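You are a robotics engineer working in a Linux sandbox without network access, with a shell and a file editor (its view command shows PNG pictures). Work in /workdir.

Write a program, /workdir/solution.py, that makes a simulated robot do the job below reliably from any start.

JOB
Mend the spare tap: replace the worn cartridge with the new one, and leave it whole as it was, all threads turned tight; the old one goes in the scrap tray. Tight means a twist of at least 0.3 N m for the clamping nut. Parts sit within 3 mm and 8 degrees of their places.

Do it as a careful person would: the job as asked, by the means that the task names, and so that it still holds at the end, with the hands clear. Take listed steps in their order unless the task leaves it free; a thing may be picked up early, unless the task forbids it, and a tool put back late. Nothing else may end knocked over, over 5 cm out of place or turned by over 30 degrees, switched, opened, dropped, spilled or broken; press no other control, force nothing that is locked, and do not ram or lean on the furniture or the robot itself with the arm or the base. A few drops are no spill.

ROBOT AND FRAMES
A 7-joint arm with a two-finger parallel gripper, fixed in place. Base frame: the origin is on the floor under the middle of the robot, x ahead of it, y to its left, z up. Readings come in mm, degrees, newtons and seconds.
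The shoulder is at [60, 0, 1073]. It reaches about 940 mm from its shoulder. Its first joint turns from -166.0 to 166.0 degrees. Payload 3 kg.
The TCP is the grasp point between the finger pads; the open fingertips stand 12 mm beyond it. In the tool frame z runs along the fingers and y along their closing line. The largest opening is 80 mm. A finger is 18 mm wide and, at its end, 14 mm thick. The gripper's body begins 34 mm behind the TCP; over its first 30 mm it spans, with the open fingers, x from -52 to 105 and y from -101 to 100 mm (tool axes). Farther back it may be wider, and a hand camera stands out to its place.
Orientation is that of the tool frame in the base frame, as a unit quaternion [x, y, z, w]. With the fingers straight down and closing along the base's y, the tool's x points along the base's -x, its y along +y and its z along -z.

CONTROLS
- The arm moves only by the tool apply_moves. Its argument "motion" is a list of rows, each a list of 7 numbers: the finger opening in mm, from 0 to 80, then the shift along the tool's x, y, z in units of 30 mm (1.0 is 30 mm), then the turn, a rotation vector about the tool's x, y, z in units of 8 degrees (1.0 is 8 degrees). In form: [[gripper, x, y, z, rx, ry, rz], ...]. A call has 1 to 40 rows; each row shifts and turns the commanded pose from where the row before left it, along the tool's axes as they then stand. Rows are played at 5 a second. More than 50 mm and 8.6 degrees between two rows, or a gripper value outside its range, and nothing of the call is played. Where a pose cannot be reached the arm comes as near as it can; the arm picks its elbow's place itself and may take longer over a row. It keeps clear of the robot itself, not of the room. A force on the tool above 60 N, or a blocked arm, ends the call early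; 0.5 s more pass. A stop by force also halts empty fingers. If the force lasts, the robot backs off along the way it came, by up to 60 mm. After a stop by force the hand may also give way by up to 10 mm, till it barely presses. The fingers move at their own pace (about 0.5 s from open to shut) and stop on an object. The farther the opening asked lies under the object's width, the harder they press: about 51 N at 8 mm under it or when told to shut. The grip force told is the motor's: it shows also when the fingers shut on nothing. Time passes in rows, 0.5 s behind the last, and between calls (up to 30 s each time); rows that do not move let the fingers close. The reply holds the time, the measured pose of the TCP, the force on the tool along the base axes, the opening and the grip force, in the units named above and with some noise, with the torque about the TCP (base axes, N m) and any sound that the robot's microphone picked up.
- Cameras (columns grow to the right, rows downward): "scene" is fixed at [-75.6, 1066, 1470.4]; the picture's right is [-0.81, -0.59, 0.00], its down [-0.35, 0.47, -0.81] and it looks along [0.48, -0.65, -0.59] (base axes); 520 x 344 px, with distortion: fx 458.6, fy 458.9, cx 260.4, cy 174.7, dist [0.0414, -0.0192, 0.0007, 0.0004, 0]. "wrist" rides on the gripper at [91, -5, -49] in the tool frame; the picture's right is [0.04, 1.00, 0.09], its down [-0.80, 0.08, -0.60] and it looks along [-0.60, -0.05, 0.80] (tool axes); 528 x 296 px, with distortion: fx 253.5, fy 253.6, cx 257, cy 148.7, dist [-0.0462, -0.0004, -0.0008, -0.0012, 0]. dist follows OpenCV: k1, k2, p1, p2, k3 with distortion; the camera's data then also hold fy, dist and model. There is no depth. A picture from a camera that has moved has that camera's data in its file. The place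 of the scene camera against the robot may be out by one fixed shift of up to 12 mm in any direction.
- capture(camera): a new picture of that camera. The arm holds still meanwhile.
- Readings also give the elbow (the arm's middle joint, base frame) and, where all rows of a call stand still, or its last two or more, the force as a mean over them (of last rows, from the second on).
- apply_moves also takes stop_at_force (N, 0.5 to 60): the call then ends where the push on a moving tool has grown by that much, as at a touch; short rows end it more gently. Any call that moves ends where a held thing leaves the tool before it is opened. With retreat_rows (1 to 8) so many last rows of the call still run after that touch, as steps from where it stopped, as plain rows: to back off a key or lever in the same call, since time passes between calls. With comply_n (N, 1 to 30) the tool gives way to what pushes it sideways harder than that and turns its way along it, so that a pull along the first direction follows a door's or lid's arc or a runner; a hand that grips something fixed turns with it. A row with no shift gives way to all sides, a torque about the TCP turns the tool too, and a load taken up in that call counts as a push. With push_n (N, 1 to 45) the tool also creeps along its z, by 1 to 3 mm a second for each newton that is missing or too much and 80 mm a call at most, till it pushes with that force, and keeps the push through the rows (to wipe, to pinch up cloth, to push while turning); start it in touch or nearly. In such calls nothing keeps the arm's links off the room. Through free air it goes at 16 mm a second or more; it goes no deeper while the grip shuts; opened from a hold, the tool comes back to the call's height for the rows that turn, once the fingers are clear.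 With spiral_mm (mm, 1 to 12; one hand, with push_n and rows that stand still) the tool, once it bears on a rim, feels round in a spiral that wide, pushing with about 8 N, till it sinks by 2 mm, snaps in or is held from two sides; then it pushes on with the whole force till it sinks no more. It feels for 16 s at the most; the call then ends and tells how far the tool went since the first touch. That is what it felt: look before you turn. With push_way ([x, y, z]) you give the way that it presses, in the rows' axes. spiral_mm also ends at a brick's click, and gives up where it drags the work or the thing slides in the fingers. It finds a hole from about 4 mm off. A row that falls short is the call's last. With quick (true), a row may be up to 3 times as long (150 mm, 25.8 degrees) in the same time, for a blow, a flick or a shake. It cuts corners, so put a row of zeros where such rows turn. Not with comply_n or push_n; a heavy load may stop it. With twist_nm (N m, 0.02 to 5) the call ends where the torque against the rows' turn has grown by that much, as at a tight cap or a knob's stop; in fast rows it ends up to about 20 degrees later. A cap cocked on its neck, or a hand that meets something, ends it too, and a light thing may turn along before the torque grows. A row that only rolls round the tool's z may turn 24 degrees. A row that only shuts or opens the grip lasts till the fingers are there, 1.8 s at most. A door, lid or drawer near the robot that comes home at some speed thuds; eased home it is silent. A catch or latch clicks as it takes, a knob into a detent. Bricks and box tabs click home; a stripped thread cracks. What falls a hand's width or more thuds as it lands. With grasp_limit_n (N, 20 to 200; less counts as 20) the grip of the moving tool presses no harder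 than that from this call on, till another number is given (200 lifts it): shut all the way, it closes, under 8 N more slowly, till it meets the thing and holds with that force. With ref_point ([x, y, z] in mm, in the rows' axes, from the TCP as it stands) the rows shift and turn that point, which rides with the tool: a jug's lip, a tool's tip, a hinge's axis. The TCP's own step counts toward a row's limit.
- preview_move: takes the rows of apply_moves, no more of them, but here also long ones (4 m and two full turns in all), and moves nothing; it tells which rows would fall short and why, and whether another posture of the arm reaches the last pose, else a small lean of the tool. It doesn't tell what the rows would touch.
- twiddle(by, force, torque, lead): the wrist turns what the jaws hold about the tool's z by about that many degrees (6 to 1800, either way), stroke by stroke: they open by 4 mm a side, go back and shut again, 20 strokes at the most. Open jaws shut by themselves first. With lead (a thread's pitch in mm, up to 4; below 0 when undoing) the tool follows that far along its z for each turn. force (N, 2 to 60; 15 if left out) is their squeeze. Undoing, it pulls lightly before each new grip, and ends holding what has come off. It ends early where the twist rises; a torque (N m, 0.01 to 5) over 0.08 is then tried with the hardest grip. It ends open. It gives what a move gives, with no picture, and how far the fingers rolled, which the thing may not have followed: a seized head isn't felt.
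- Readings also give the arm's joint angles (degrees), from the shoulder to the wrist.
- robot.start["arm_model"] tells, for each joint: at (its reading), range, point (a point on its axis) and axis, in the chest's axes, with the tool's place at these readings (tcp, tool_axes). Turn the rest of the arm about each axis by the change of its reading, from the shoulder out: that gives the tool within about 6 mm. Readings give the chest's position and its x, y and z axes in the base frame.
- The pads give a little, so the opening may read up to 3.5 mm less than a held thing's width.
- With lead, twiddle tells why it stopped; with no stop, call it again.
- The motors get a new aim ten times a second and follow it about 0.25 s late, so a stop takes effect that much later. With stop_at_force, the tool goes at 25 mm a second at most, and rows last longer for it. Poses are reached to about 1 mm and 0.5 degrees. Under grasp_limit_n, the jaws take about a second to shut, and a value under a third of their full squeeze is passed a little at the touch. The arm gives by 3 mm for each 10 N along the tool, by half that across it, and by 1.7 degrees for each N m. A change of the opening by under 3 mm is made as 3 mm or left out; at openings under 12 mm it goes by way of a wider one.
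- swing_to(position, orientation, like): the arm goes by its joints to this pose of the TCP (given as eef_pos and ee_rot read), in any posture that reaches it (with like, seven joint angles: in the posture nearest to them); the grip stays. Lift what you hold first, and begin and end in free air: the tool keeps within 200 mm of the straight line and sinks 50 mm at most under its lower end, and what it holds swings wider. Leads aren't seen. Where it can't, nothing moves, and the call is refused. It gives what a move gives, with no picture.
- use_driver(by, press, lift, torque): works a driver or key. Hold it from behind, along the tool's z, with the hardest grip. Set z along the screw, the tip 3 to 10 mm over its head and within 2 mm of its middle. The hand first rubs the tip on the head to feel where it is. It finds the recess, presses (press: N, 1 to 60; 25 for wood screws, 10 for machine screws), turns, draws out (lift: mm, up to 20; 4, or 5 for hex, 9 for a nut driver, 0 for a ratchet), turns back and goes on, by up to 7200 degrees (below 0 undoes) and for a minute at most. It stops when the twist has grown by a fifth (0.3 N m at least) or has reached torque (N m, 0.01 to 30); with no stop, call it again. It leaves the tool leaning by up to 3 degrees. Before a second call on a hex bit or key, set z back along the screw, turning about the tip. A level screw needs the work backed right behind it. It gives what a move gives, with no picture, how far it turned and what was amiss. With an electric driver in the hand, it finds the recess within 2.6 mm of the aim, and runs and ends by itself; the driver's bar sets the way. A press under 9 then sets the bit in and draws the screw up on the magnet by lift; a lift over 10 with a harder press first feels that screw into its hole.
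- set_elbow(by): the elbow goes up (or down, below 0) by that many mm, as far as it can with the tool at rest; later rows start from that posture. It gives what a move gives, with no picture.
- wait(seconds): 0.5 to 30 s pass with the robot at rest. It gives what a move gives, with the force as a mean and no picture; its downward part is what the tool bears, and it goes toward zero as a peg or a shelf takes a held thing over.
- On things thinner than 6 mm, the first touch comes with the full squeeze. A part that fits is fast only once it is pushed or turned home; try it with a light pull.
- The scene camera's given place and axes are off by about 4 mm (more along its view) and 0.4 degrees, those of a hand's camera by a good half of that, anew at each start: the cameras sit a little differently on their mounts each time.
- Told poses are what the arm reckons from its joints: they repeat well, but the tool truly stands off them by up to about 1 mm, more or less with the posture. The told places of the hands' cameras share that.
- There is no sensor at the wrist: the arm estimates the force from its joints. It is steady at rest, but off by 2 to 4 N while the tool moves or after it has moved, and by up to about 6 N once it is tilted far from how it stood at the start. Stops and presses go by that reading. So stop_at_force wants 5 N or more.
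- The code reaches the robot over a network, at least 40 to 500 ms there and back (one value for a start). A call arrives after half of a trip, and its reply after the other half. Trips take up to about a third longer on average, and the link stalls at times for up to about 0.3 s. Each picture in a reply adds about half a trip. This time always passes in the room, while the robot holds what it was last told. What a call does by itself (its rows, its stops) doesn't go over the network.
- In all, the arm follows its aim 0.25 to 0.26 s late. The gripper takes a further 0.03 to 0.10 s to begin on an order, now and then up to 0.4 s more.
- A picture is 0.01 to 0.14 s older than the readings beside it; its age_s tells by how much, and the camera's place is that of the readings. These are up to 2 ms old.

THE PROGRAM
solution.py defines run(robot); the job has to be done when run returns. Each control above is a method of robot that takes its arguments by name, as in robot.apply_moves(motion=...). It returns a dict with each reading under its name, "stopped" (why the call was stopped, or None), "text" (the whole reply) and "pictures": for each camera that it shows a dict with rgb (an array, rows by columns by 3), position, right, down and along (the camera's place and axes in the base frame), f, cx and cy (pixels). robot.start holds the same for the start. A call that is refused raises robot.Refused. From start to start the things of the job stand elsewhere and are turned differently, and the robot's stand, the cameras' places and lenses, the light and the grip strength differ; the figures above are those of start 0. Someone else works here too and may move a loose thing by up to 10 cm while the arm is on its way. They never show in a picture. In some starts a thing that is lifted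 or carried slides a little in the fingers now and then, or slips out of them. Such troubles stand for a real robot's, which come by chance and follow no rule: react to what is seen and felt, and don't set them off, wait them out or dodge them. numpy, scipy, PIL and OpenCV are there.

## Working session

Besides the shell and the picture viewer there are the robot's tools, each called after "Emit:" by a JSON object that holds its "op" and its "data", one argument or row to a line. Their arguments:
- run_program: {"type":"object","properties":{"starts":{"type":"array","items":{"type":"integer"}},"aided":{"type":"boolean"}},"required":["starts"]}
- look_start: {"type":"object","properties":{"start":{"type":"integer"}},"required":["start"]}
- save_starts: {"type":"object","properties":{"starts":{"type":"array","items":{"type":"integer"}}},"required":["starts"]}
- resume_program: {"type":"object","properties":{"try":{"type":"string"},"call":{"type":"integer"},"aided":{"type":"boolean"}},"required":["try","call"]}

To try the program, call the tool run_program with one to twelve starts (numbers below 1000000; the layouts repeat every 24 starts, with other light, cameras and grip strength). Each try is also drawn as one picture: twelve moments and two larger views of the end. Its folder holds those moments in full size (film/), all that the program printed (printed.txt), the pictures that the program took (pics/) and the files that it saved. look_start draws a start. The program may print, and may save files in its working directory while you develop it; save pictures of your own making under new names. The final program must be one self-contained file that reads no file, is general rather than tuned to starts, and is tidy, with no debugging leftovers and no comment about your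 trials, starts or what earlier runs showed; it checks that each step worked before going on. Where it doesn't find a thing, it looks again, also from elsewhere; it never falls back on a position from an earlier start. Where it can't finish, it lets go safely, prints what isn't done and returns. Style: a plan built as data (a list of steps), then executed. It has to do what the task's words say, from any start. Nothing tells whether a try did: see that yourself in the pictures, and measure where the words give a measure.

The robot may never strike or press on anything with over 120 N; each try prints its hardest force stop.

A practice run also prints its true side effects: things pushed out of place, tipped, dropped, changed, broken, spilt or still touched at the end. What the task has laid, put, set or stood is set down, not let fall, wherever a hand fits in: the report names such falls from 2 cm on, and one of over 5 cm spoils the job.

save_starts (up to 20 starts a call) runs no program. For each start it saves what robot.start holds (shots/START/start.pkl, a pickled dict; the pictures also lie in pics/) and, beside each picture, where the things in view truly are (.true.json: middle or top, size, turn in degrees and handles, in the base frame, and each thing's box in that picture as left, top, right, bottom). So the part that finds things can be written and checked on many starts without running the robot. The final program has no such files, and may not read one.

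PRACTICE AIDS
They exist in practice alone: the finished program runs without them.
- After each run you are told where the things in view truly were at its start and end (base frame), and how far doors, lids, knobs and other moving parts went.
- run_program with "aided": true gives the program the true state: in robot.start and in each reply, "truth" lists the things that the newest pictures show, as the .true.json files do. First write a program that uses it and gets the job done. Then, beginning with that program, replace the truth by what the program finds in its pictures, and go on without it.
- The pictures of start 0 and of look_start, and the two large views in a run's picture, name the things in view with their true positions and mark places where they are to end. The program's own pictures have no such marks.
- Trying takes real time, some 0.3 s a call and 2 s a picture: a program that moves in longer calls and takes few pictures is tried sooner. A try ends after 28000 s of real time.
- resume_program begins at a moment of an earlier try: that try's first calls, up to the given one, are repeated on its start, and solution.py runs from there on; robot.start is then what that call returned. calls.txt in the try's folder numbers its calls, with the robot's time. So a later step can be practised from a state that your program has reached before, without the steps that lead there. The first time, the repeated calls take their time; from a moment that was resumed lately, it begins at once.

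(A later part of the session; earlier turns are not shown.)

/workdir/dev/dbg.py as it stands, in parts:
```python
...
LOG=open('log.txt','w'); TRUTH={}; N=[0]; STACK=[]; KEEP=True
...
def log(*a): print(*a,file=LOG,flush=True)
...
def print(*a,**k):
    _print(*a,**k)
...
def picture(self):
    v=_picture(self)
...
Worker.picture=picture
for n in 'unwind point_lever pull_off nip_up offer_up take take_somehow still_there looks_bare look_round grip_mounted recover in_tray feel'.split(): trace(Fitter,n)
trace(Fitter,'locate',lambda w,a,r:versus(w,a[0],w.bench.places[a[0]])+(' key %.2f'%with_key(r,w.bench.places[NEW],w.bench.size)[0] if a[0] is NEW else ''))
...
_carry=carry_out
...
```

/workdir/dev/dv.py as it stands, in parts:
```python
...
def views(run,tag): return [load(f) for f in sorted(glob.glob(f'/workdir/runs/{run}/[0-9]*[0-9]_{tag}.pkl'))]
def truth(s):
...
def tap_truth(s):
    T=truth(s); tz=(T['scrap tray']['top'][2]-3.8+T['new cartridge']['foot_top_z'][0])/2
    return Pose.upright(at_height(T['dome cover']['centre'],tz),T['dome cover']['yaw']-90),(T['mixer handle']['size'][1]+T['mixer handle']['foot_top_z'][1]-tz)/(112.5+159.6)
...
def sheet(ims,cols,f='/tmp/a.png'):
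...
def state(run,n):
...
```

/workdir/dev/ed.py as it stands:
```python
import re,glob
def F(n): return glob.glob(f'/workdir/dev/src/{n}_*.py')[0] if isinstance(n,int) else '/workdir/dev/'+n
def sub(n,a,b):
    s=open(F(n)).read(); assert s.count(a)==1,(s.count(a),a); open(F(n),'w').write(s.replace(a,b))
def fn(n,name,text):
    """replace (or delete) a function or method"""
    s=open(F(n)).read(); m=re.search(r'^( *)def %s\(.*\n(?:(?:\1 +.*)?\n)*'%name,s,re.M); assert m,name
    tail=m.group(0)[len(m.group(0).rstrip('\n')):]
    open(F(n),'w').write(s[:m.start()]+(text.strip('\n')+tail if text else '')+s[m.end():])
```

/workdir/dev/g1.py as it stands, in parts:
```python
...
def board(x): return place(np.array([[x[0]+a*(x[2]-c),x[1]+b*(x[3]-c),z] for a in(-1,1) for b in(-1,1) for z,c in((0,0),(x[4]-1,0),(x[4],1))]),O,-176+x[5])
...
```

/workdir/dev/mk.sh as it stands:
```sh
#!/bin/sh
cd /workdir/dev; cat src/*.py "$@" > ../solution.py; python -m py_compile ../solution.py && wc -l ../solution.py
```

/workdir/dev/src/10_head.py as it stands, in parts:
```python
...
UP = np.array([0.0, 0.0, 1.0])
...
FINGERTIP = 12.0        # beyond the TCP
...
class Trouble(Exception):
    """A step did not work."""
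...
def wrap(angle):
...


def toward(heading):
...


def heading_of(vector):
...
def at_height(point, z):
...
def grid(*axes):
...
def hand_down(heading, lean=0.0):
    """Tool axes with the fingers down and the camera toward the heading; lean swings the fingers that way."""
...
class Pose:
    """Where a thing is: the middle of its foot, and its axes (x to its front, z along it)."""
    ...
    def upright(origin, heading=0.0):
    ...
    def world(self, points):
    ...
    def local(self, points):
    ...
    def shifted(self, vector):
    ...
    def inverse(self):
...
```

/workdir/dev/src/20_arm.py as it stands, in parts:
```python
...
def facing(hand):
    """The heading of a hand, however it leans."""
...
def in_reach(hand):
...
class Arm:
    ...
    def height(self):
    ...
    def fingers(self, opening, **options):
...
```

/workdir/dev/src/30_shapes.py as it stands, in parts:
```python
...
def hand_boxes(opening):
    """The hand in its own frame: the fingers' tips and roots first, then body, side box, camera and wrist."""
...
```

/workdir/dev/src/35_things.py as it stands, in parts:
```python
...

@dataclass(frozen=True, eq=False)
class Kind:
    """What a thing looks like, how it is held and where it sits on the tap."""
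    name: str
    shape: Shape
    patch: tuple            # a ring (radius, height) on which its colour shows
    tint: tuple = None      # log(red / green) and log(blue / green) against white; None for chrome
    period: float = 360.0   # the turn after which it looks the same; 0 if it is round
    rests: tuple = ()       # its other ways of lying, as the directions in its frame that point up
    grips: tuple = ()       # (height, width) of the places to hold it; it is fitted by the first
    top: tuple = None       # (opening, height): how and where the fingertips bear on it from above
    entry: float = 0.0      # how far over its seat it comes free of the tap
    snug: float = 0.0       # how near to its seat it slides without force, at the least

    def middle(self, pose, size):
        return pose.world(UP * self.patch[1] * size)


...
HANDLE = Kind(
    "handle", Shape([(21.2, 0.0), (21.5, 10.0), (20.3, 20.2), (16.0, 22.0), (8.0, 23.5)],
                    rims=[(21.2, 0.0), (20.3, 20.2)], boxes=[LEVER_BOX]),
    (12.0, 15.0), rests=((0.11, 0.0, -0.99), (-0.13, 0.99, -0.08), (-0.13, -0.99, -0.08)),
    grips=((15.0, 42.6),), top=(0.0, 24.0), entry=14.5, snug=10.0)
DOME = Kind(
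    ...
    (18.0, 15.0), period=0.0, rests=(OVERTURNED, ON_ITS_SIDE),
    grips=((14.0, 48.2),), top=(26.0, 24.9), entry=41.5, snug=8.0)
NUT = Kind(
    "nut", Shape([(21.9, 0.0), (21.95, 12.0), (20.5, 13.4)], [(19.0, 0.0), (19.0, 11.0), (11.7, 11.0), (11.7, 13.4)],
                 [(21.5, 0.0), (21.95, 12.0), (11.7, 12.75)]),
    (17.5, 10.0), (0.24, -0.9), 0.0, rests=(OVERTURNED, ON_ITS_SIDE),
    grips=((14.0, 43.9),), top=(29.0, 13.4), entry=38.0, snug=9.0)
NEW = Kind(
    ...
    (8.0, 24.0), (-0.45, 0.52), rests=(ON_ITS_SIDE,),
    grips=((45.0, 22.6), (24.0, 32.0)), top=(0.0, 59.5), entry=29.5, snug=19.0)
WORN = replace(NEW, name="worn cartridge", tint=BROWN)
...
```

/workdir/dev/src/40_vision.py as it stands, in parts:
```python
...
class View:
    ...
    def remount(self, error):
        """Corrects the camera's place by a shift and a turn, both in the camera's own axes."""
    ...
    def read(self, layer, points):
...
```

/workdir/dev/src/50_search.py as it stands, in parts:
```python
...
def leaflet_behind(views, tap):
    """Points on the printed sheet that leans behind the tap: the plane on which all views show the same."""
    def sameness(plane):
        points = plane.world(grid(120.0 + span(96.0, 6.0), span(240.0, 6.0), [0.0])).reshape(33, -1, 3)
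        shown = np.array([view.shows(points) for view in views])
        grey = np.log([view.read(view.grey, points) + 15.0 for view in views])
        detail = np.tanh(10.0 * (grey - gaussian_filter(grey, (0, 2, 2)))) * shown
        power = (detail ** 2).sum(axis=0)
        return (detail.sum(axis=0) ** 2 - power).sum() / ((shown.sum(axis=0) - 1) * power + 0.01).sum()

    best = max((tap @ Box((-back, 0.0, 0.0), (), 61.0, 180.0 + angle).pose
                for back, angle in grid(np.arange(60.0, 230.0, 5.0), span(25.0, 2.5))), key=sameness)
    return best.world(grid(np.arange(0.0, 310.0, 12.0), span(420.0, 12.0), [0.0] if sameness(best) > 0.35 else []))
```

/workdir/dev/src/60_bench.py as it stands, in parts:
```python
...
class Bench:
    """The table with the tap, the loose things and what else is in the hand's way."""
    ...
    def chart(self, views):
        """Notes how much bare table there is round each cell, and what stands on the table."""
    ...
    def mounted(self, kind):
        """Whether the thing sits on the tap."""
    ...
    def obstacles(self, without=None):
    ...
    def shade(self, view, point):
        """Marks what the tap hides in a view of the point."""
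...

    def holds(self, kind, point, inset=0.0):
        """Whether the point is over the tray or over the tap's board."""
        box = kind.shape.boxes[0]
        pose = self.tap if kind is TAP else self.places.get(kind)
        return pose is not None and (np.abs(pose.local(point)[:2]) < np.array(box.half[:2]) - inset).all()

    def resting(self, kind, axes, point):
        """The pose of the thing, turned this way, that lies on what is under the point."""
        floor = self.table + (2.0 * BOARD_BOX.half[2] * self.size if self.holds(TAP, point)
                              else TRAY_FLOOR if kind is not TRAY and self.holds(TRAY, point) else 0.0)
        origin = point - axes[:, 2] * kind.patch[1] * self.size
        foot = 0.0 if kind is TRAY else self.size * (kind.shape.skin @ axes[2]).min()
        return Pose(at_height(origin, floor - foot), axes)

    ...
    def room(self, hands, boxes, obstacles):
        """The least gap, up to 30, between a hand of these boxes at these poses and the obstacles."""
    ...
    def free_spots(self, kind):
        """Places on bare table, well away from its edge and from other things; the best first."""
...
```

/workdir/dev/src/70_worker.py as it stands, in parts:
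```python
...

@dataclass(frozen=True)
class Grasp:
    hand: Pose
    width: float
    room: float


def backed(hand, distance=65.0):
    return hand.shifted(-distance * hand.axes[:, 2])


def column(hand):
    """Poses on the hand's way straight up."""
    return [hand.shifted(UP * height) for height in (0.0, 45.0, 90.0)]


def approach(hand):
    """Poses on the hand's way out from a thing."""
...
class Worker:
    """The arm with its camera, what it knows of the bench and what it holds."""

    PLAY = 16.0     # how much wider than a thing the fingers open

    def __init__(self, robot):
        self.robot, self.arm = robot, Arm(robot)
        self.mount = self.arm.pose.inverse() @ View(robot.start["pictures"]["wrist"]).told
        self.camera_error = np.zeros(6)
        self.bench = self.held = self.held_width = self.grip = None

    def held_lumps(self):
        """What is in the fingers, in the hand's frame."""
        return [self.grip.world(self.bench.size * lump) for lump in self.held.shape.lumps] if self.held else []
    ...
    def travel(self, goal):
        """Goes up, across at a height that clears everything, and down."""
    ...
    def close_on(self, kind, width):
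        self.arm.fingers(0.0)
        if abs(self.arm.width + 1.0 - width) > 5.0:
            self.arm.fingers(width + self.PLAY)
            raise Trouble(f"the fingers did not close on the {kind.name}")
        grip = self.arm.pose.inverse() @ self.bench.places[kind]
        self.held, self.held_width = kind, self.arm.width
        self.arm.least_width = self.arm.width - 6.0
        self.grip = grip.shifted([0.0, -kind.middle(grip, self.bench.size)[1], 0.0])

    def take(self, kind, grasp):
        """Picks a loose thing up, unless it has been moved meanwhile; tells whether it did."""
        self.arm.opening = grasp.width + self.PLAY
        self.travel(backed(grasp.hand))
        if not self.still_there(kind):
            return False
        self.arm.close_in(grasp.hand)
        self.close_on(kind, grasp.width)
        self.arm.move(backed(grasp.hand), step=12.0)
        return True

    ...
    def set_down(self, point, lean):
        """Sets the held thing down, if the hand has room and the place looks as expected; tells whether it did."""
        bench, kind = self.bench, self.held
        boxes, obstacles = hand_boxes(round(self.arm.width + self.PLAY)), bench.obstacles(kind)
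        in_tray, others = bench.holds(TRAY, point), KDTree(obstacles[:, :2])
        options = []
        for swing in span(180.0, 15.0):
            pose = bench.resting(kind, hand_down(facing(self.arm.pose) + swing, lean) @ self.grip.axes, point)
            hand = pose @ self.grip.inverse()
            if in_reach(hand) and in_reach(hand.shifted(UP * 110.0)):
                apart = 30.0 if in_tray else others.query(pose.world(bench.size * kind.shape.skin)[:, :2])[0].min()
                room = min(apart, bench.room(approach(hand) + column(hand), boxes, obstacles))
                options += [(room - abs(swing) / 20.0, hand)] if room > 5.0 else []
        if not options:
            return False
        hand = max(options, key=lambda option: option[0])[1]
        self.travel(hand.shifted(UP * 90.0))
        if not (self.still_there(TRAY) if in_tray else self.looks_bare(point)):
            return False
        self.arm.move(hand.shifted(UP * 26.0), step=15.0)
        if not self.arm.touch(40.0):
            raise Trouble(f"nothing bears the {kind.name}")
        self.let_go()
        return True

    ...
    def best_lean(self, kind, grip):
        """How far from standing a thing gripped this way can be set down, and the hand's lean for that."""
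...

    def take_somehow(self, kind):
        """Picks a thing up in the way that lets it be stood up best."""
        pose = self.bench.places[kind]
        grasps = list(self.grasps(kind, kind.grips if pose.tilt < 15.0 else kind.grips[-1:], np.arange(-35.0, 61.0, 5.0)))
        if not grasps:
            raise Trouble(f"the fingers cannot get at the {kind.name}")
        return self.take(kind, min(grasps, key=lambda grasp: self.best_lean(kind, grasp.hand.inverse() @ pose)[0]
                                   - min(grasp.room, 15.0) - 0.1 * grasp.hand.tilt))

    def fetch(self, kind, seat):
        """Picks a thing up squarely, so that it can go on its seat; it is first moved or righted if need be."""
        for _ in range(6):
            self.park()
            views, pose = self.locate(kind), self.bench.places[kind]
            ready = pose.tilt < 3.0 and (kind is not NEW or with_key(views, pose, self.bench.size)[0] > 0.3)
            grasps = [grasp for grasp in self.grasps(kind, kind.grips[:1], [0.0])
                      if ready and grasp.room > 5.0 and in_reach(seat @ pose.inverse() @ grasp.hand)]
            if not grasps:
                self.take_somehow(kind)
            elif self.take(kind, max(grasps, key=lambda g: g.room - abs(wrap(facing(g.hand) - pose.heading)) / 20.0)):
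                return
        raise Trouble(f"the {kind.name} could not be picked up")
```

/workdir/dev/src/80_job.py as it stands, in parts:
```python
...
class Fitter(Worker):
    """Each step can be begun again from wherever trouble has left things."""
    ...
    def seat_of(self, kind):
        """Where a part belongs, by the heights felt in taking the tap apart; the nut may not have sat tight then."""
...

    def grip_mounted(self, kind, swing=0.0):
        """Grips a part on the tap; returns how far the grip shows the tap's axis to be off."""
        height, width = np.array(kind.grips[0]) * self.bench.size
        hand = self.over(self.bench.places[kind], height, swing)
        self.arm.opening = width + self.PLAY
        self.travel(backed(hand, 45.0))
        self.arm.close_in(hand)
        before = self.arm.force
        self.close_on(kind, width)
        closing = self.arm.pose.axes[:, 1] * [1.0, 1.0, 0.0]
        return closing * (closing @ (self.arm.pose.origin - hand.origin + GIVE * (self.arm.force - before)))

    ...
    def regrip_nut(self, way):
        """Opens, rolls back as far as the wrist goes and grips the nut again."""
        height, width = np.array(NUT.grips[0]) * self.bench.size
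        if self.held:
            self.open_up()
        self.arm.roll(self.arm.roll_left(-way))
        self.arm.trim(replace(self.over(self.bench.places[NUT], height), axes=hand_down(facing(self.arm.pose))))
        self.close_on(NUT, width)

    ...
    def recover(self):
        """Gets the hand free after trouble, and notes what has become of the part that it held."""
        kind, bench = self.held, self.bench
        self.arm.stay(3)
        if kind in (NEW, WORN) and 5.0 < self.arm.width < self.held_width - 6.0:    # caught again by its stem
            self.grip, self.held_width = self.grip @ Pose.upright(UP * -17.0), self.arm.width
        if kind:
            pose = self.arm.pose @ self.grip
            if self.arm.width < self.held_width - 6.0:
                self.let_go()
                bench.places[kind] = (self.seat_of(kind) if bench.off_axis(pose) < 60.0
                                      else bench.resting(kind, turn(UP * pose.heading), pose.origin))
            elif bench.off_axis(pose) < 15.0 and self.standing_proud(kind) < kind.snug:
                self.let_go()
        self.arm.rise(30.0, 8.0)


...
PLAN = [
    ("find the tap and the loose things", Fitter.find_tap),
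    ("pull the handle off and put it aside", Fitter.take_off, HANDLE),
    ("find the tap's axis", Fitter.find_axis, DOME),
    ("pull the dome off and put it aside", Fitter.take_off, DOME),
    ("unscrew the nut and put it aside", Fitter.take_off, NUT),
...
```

View /tmp/a.png

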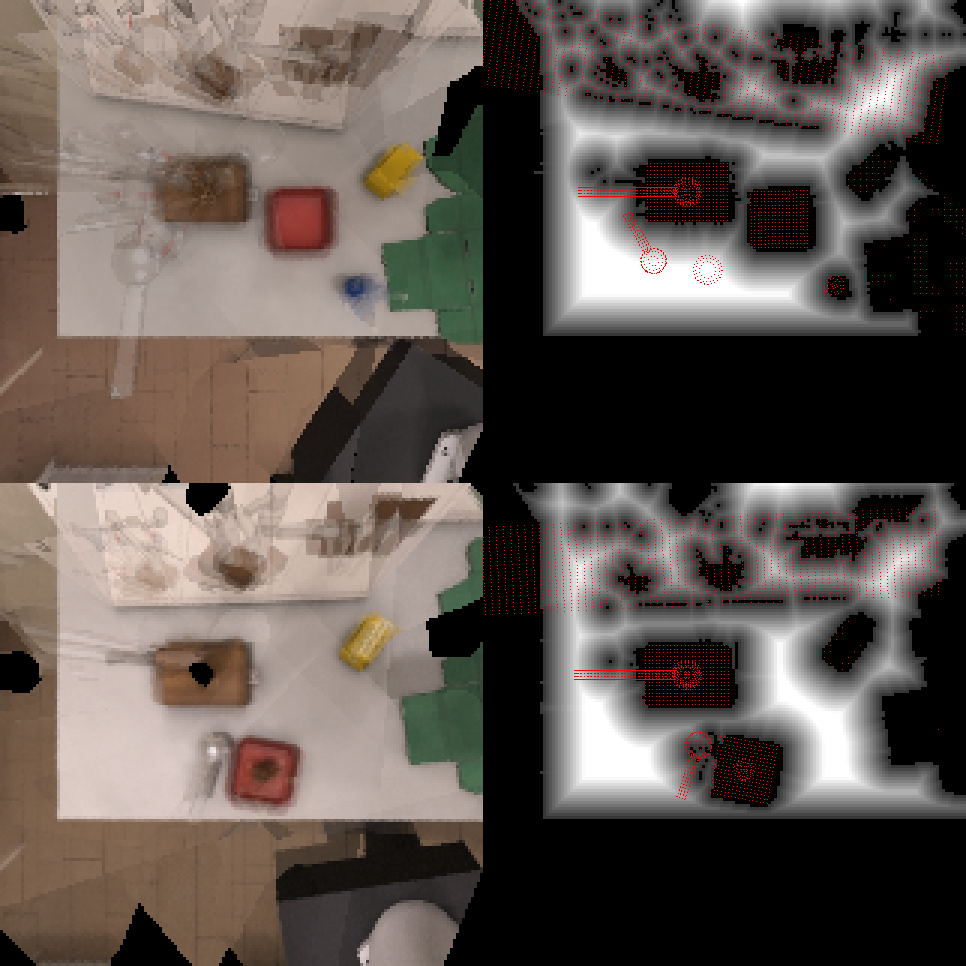

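```bash
cd /workdir/dev; grep -B9 -m1 "no free spot" ../runs/023_start9/log.txt | cut -c1-120; cat > k.py <<'E'
from dv import *
f=state('023_start9',4); b=f.bench
class A: width=43.; pose=Pose(b.tap.origin+UP*180,hand_down(100))
f.arm=A(); f.held=NUT; f.grip=Pose(np.array([0,0,14.]),hand_down(0).T)
print(f.best_lean(NUT,f.grip)); S=list(b.free_spots(NUT)); print(b.tap.local(S)[:12,:2].round().tolist())
for s in S[:6]:
    print([ (int(in_reach(h)),round(b.room(approach(h),hand_boxes(59),b.obstacles(NUT)))) for h in [Pose(s+UP*14,hand_down(a)) for a in range(0,360,45)]])
import os
src=open('src/50_search.py').read().replace("    return best.world(grid(np.arange(0.0, 310","    print('%.2f'%sameness(best),tap.local(best.origin)[0].round(),round(wrap(best.heading-tap.heading-180)),end=' | ')\n    return best.world(grid(np.arange(0.0, 310"); exec(src)
for r in sorted(os.listdir('../runs')):
    V=views(r,'look_round') if r>'018' else []
    for i in range(0,min(len(V)-5,18),6):
        W=V[i:i+6]; d=views(r,'looks_bare')[1].d; c=Bench(Pose.upright(*d['tap'][:2]),d['tap'][2]); [v.remount(d['error']) for v in W]
        print(r,end=' '); c.chart([c.shade(x,c.tap.origin) for x in W]); t=next((v.truth['dish soap bar'] for v in W if 'dish soap bar' in v.truth),None)
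        if t: near=c.clutter[np.linalg.norm(c.clutter[:,:2]-t['centre'][:2],axis=1)<45]; print('soap top',t['foot_top_z'][1]-round(c.table),len(near),near[:,2].max(initial=c.table)-c.table,c.tap.local(t['centre'])[:2].round(),end='')
        print()
E
python k.py
```

```text
    #107 moti=1 t242 [182.3, 644.1, 867.1] h97 q124 j57 l0 F [0, 0, -2] Tz -0.2 w 43.3 50
    #108 moti=3 t244 [182.4, 644.4, 866.0] h96 q124 j56 l0 F [0, 0, -1] Tz -0.13 w 43.3 49
    #109 moti=1 t244 [182.3, 644.4, 869.9] h96 q124 j57 l0 F [-1, 0, -1] Tz -0.25 w 43.3 50
    #110 moti=1 t245 [182.3, 644.1, 872.7] h96 q124 j57 l0 F [-1, 0, -2] Tz -0.32 w 43.3 50
    #111 moti=1 t246 [182.4, 644.6, 876.6] h96 q124 j57 l0 F [-1, 1, -2] Tz -0.26 w 43.3 50
    #112 moti=1 t247 [182.4, 644.4, 879.6] h96 q124 j58 l0 F [-1, 0, -2] Tz -0.29 w 43.3 50
    #113 moti=1 t248 [182.2, 644.3, 883.8] h96 q124 j58 l0 F [0, 0, -1] Tz -0.28 w 43.3 50
    #114 moti=3 t249 [182.1, 644.2, 883.6] h96 q124 j58 l0 F [0, 0, -2] Tz -0.22 w 43.3 50
    #115 moti=7 t251 [182.4, 644.1, 922.4] h96 q125 j61 l0 F [0, 0, -2] Tz -0.2 w 43.3 50
PRINT unscrew the nut and put it aside: there is no free spot for the nut
(0.0, np.float64(0.0))
[[85.0, -160.0], [100.0, -145.0], [115.0, -145.0], [100.0, -160.0], [70.0, -160.0], [85.0, -175.0], [130.0, -145.0], [115.0, -160.0], [70.0, -175.0], [100.0, -175.0], [145.0, -145.0], [160.0, -130.0]]
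[(1, -19), (1, -18), (1, -17), (0, -23), (1, 14), (1, 13), (1, -17), (1, -23)]
[(1, -9), (1, -16), (1, -6), (0, -11), (1, 17), (1, 7), (1, -6), (1, -11)]
[(1, 3), (1, -5), (1, 6), (0, 2), (1, 22), (1, 13), (1, 6), (1, 2)]
[(1, -9), (1, -17), (1, -6), (0, -11), (1, 24), (1, 17), (1, -6), (1, -11)]
[(1, -20), (1, -18), (1, -27), (0, -28), (1, -1), (1, 3), (1, -27), (1, -28)]
[(1, -19), (1, -9), (1, -17), (0, -20), (1, 14), (1, 13), (1, -17), (1, -20)]
018_start10 soap top 21.0 103 178.4224202564368 [-89. 370.]
018_start2 soap top 21.0 83 73.46805539970921 [-65. 279.]
018_start5 soap top 21.0 49 33.0 [-93. 268.]
018_start5 soap top 21.0 46 33.0 [-93. 268.]
021_start1 soap top 70.0 88 88.0 [-93. 294.]
021_start11 soap top 20.0 43 41.981745942690964 [-42. 358.]
021_start11 soap top 20.0 38 41.981745942690964 [-42. 358.]
021_start11 soap top 20.0 49 41.981745942690964 [-42. 358.]
021_start17 soap top 21.0 28 22.0 [-49. 262.]
021_start17 soap top 21.0 30 33.0 [-49. 262.]
021_start3 soap top 20.0 101 125.945237828073 [-84. 296.]
021_start4 soap top 22.0 32 33.0 [-145.  348.]
021_start6 soap top 22.0 58 44.0 [-85. 292.]
023_start11 soap top 20.0 44 41.981745942690964 [-42. 358.]
023_start17 soap top 21.0 28 22.0 [-49. 262.]
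023_start17 soap top 21.0 29 33.0 [-49. 262.]
023_start6 soap top 22.0 57 44.0 [-85. 292.]
023_start7 soap top 21.0 38 22.0 [-110.  369.]
023_start8 
023_start9 
```

```bash
cd /workdir/dev; python - <<'E'
from ed import *
sub(35,'''@dataclass(frozen=True, eq=False)
class Kind:''','''@dataclass(frozen=True)
class Hold:
    """A place to hold a thing; the fingers close across the axis."""
    point: tuple
    width: float
    axis: tuple = (0.0, 0.0, 1.0)


@dataclass(frozen=True, eq=False)
class Kind:''')
sub(35,"    grips: tuple = ()       # (height, width) of the places to hold it; it is fitted by the first","    holds: tuple = ()       # it is fitted by the first")
sub(35,"grips=((15.0, 42.6),), top","holds=(Hold((0.0, 0.0, 15.0), 42.6), Hold((42.0, 0.0, 21.3), 9.0, (1.0, 0.0, 0.22))),\n    top")
sub(35,"grips=((14.0, 48.2),)","holds=(Hold((0.0, 0.0, 14.0), 48.2),)")
sub(35,"grips=((14.0, 43.9),)","holds=(Hold((0.0, 0.0, 14.0), 43.9), Hold((0.0, 0.0, 10.0), 43.9))")
sub(35,"grips=((45.0, 22.6), (24.0, 32.0))","holds=(Hold((0.0, 0.0, 45.0), 22.6), Hold((0.0, 0.0, 24.0), 32.0))")
sub(70,'''    width: float
    room: float
''','''    width: float
    opening: float
    room: float
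''')
sub(70,'''def column(hand):''','''def kept_over(hand, floor):
    """The hand, raised if need be so that its fingertips stay over that height."""
    return hand.shifted(UP * max(0.0, floor - hand.world(hand_boxes(0)[0].corners)[:, 2].min()))


def column(hand):''')
fn(70,'grasps','''
    def grasps(self, kind, holds, leans, play):
        """The ways to take a loose thing as it lies, with the fingers opened by so much more than its width."""
        bench, pose = self.bench, self.bench.places[kind]
        obstacles, own = bench.obstacles(kind), pose.world(bench.size * kind.shape.skin)
        for hold in holds:
            point, axis, width = pose.world(np.multiply(hold.point, bench.size)), pose.axes @ hold.axis, hold.width * bench.size
            floor = max(own[:, 2].min() + 2.0, point[2] - FINGERTIP if pose.tilt < 20.0 else 0.0)
            headings = heading_of(axis) + np.array([0, 180]) if abs(axis[2]) < 0.94 else pose.heading + np.arange(0, 360, 10)
            boxes = hand_boxes(round(width + play))
            for heading, lean in product(headings, leans):
                hand = kept_over(Pose(point, hand_down(heading, lean)), floor)
                if in_reach(hand) and in_reach(backed(hand)) and bench.room(approach(hand)[:2], boxes, own) > 2.0:
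                    room = bench.room(approach(hand), boxes, obstacles)
                    if room > 2.0:
                        yield Grasp(hand, width, width + play, room)
''')
sub(70,'self.arm.opening = grasp.width + self.PLAY','self.arm.opening = grasp.opening')
sub(70,'''        self.arm.fingers(0.0)
        if abs(self.arm.width + 1.0 - width) > 5.0:
            self.arm.fingers(width + self.PLAY)''','''        opening = self.arm.opening
        self.arm.fingers(0.0)
        if abs(self.arm.width + 1.0 - width) > 6.0:
            self.arm.fingers(opening)''')
sub(70,'self.arm.least_width = self.arm.width - 6.0','self.arm.least_width = self.SLIPPED * self.arm.width')
sub(70,'''the fingers open
''','''the fingers open
    SLIPPED = 0.75  # fingers that close to this share of a thing's width have lost it
''')
s=open(F(80)).read().replace('self.held_width - 6.0','self.SLIPPED * self.held_width'); open(F(80),'w').write(s)
sub(70,'hand = pose @ self.grip.inverse()','hand = kept_over(pose @ self.grip.inverse(), bench.table + 2.0)')
fn(70,'take_somehow','''
    def take_somehow(self, kind):
        """Picks a thing up in the way that lets it be stood up best."""
        pose = self.bench.places[kind]
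        holds = kind.holds[-1:] if kind is not HANDLE and 20.0 < pose.tilt < 160.0 else kind.holds
        leans = np.arange(-35.0, 66.0, 5.0)
        grasps = list(self.grasps(kind, holds, leans, self.PLAY)) or list(self.grasps(kind, holds, leans, self.PLAY / 2.0))
        if not grasps:
            raise Trouble(f"the fingers cannot get at the {kind.name}")
        return self.take(kind, min(grasps, key=lambda grasp: self.best_lean(kind, grasp.hand.inverse() @ pose)[0]
                                   - min(grasp.room, 12.0) - 0.1 * grasp.hand.tilt))
''')
sub(70,'self.grasps(kind, kind.grips[:1], [0.0])','self.grasps(kind, kind.holds[:1], [0.0], self.PLAY)')
sub(80,'''        height, width = np.array(kind.grips[0]) * self.bench.size
''','''        height, width = self.hold_of(kind)
''')
sub(80,'''        height, width = np.array(NUT.grips[0]) * self.bench.size
''','''        height, width = self.hold_of(NUT)
''')
sub(80,'''    def grip_mounted''','''    def hold_of(self, kind):
        return kind.holds[0].point[2] * self.bench.size, kind.holds[0].width * self.bench.size

    def grip_mounted''')
s=open(F(60)).read().replace('def holds(','def under(').replace('self.holds(','self.under(').replace('"""Whether the point is over the tray or over the tap\'s board."""','"""Whether the tray, or the tap\'s board, is under the point."""'); open(F(60),'w').write(s)
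for n in (70,80):
    s=open(F(n)).read().replace('bench.holds(','bench.under('); open(F(n),'w').write(s)
E
cat > rs.py <<'E'
import sys,zlib,base64,re
run,n=sys.argv[1],int(sys.argv[2]); b=open(f'/workdir/runs/{run}/step{n}.state','rb').read()
open('/workdir/dev/rs_.py','w').write('import zlib,base64\nRESUME=zlib.decompress(base64.b64decode(%r)); LAST=%s\n'%(base64.b64encode(zlib.compress(b)).decode(),sys.argv[3] if len(sys.argv)>3 else 99))
print(re.search(r'==== STEP %d .*'%n,open(f'/workdir/runs/{run}/log.txt').read()).group(0))
E
cat > x2.py <<'E'
def drill(f):
    rng=np.random.default_rng(SEED)
    for kind in ORDER:
        def get(f):
            f.fetch(kind,f.seat_of(kind))
        n=N[0]
        if not _carry(f,'get '+kind.name,get): _carry(f,'park',Fitter.park); continue
        def fall(f):
            if not f.held: return
            here=f.arm.pose; u=rng.uniform(0,.75)
            f.travel(Pose(at_height(here.origin*(1-u)+u*f.bench.tap.origin,f.bench.table+185),hand_down(facing(here),rng.choice(LEANS))))
            f.arm.fingers(f.arm.width+10); f.arm.least_width=-99; f.arm.fingers(0); f.recover()
            if f.bench.mounted(kind): f.bench.places[kind]=f.bench.resting(kind,np.eye(3),f.arm.pose.origin+30*toward(f.bench.tap.heading))
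        _carry(f,'fall',fall); n=N[0]; log('DROPPED',kind.name)
        ok=_carry(f,'regain '+kind.name,get); log('REGAINED',kind.name,ok,N[0]-n)
        if ok: f.picture()
        _carry(f,'park',Fitter.park)
ATTEMPTS=2
_print0=_print
def print(*a,**k): _print0(*a,**k) if 'file' in k else _print0('PRINT',*a,file=LOG,flush=True)
PLAN[6]=(PLAN[6][0],drill)
E
echo "SEED=1; LEANS=[0,25,45]; ORDER=[NEW,NUT,DOME,HANDLE]*2" > x3.py; python rs.py 023_start7 6 6; ./mk.sh dbg.py rs_.py x3.py x2.py
```

```text
==== STEP 6 press the new cartridge in call 166
1504 ../solution.py
```

Emit:
{"op": "resume_program", "data": {
  "try": "023_start7",
  "call": 166,
  "aided": true
}}

```text
start 7: the program ran to its end; ended at 2293 s after 769 calls; force stops 0; side effects: tp cover on the floor; tp new was dropped, not set down; picture: runs/024_start7/film.png
truly, at the start (base frame, mm): new cartridge middle [347.0, 599.0, 774.0], turned 51.0 degrees; dome cover middle [474.0, 571.0, 856.0], turned -82.0 degrees; mixer handle middle [438.0, 565.0, 890.0], turned -82.0 degrees; scrap tray top [418.0, 338.0, 747.0], turned -42.0 degrees; green mailer front wall middle [378.0, 38.0, 745.0], turned to 0.0 degrees (shut 90.0, open 0.0); green mailer middle [471.0, 31.0, 745.0], turned -94.0 degrees; green mailer left front ear middle [389.0, 165.0, 745.0], turned to -0.0 degrees (shut 90.0, open 0.0); green mailer left outer wall middle [481.0, 166.0, 745.0], turned to 0.0 degrees (shut 90.0, open 0.0); green mailer left wall top middle [484.0, 200.0, 745.0], turned to 0.0 degrees (shut 90.0, open 0.0); green mailer right front ear middle [369.0, -89.0, 745.0], turned to -0.0 degrees (shut 90.0, open 0.0); green mailer back wall middle [564.0, 24.0, 745.0], turned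 to -0.0 degrees (shut 90.0, open 0.0); green mailer left inner wall middle [487.0, 235.0, 745.0], turned to 0.0 degrees (shut 90.0, open 0.0); green mailer left back ear middle [572.0, 151.0, 745.0], turned to 0.0 degrees (shut 90.0, open 0.0); green mailer right outer wall middle [460.0, -104.0, 745.0], turned to 0.0 degrees (shut 90.0, open 0.0); green mailer right wall top middle [458.0, -138.0, 745.0], turned to 0.0 degrees (shut 90.0, open 0.0); green mailer right back ear middle [552.0, -103.0, 745.0], turned to 0.0 degrees (shut 90.0, open 0.0)
truly, at the end (base frame, mm): new cartridge middle [353.0, 556.0, 761.0], turned -32.0 degrees; clamping nut middle [442.0, 684.0, 750.0], turned 44.0 degrees; mixer handle middle [309.0, 641.0, 762.0], turned -69.0 degrees; scrap tray middle [418.0, 338.0, 754.0], turned -42.0 degrees; spare tap leaflet middle [709.0, 590.0, 876.0], turned -81.0 degrees
truly, parts that move: green mailer front wall turns from 90 (shut) to 0 (open) degrees: 0 at the start, 0 to 0 on the way, 0 at the end; green mailer left front ear turns from 90 (shut) to 0 (open) degrees: -0 at the start, -0 to -0 on the way, -0 at the end; green mailer left outer wall turns from 90 (shut) to 0 (open) degrees: 0 at the start, 0 to 0 on the way, 0 at the end; green mailer left wall top turns from 90 (shut) to 0 (open) degrees: 0 at the start, 0 to 0 on the way, 0 at the end; green mailer right front ear turns from 90 (shut) to 0 (open) degrees: -0 at the start, -0 to -0 on the way, -0 at the end; green mailer back wall turns from 90 (shut) to 0 (open) degrees: -0 at the start, -0 to -0 on the way, -0 at the end; green mailer left inner wall turns from 90 (shut) to 0 (open) degrees: 0 at the start, 0 to 0 on the way, 0 at the end; green mailer left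 back ear turns from 90 (shut) to 0 (open) degrees: 0 at the start, 0 to 0 on the way, 0 at the end
```

```bash
cd /workdir/dev; cat > dr.sh <<'E'
#!/bin/sh
awk '/< recognise/{m=$0;sub(/.*\(/,"",m);sub(/,.* t/," t",m);sub(/\).*/,"",m)} /DROPPED/{on=1;printf "\n%s: ",$0;next} /REGAINED/{printf "%s",$0;on=0;next} /PRINT/{printf "%s; ",$0} on&&/< locate/{s=$0;sub(/< locate +(TRUE-est)?/,"",s);sub(/cpu.*/,"",s);sub(/yaw.*tilt/,"T",s);gsub(/ +/," ",s);printf "L(%s %s) ",m,s} on&&/> take /{s=$0;sub(/.* t1/,"t1",s);printf "G(%s ",s}' /workdir/runs/$1/log.txt; echo
E
chmod +x dr.sh; ./dr.sh 024_start7
```

```text
PRINT fall: the arm did not get where it was sent (it fell short); 
DROPPED new cartridge: PRINT regain new cartridge: the arm did not get where it was sent (it fell short); PRINT regain new cartridge: the arm did not get where it was sent (it fell short); REGAINED new cartridge False 4
DROPPED nut: PRINT looking for the nut; L(0.52 t90  [ 1. -5.6 -6.1] T 90 ) PRINT regain nut: the fingers cannot get at the nut; L(0.53 t90  [ 0.9 -5.5 -6.1] T 90 ) PRINT regain nut: the fingers cannot get at the nut; REGAINED nut False 38
DROPPED dome: PRINT looking for the dome; PRINT looking for the dome; PRINT regain dome: the dome is nowhere to be seen; PRINT looking for the dome; PRINT looking for the dome; PRINT regain dome: the dome is nowhere to be seen; REGAINED dome False 162
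DROPPED handle: L(0.60 t0  [0.2 0.8 0.2] T 0 ) G(t180 f232 room 30) PRINT regain handle: the fingers did not close on the handle; L(0.58 t0  [-0.3 -0.2 0.2] T 0 ) G(t180 f233 room 30) PRINT regain handle: the fingers did not close on the handle; REGAINED handle False 31PRINT looking for the new cartridge; PRINT looking for the new cartridge; 
DROPPED new cartridge: PRINT looking for the new cartridge; L(0.38 t90  [ 17.4 26.2 -28.8] T 90 key 1.36 ) PRINT regain new cartridge: the fingers cannot get at the new cartridge; L(0.40 t90  [ 17.2 26.6 -28.8] T 90 key 1.45 ) PRINT regain new cartridge: the fingers cannot get at the new cartridge; REGAINED new cartridge False 40PRINT get nut: the fingers cannot get at the nut; PRINT get nut: the fingers cannot get at the nut; 
DROPPED dome: PRINT looking for the dome; PRINT looking for the dome; PRINT regain dome: the arm did not get where it was sent (it fell short); PRINT looking for the dome; PRINT looking for the dome; PRINT regain dome: the dome is nowhere to be seen; REGAINED dome False 164
DROPPED handle: PRINT looking for the handle; L(0.57 t0  [97.1 54.3 0.4] T 0 ) G(t180 f34 room 30) REGAINED handle True 37PRINT the tap is mended; 
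```

```bash
cd /workdir/dev; L=../runs/024_start7/log.txt; grep -B3 "PRINT.*fell short" $L | cut -c1-200 | sed -n '1,9p;15,20p'; grep -B5 -m1 "did not close" $L | cut -c1-120; cat > k.py <<'E'
from dv import *
import re
L=open('../runs/024_start7/log.txt').read(); ims=[]
for pat in ('regain nut: the fingers cannot','regain new cartridge: the fingers cannot'):
    n=int(re.findall(r'#(\d+)',L[:L.index(pat)])[-1]); V=[v for v in views('024_start7','locate') if int(v.name.split('/')[-1][:3])<=n+1][-4:]
    ims+=[cv2.resize(v.rgb[20:220,140:380].astype(np.uint8),None,fx=1.25,fy=1.25) for v in V]; print(n)
sheet(ims,4)
E
python k.py
```

```text
    #183 moti=3 t384 [394.6, 588.1, 928.6] h189 q-88 j9 l45 F [-3, 0, -2] Tz -0.01 w 0.0 39
    #184 moti=3 t385 [394.6, 588.1, 928.6] h189 q-88 j9 l45 F [-3, 0, -2] Tz -0.01 w 38.1 0
    #185 moti=6 t387 [414.0, 590.3, 947.9] h190 q-93 j11 l45 F [-2, 0, -2] Tz 0.08 w 38.1 0 out of reach, approached as far as the arm can: row 3 (row 3: the arm is stretched; short by 5.0 mm and 0.0 
PRINT fall: the arm did not get where it was sent (it fell short)
--
DROPPED new cartridge
> locate new cartridge
    #188 moti=13 t391 [412.3, 588.5, 977.7] h189 q-98 j33 l45 F [-1, -2, -2] Tz -0.12 w 79.6 0 out of reach, approached as far as the arm can: row 1 (row 1: the arm is stretched; short by 19.0 mm and 
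PRINT regain new cartridge: the arm did not get where it was sent (it fell short)
--
    #778 moti=17 t1891 [622.2, 527.8, 877.2] h41 q141 j-12 l20 F [3, -2, 0] Tz 0.15 w 79.9 0
    #780 moti=10 t1894 [599.8, 581.1, 876.3] h-17 q71 j-36 l20 F [1, 1, -3] Tz -0.17 w 79.9 0
    #782 moti=23 t1898 [610.7, 570.5, 947.5] h-66 q26 j-30 l7 F [2, 1, 0] Tz -0.08 w 79.9 0 out of reach, approached as far as the arm can: row 12 (row 12: the arm is stretched; short by 3.0 mm and 7.
PRINT regain dome: the arm did not get where it was sent (it fell short)
> still_there handle
< still_there  True  cpu0
    #486 moti=14 stop=12.0 t1157 [364.5, 484.2, 765.0] h232 q-63 j13 l0 F [-1, 1, 0] Tz 0.01 w 25.2 0
    #487 moti=3 t1158 [364.5, 484.1, 765.0] h232 q-63 j13 l0 F [-1, 1, 0] Tz 0.0 w 17.7 54
    #488 moti=3 t1160 [364.5, 484.1, 765.0] h232 q-63 j13 l0 F [-1, 1, 0] Tz 0.01 w 25.5 0
PRINT regain handle: the fingers did not close on the handle
240
615
```

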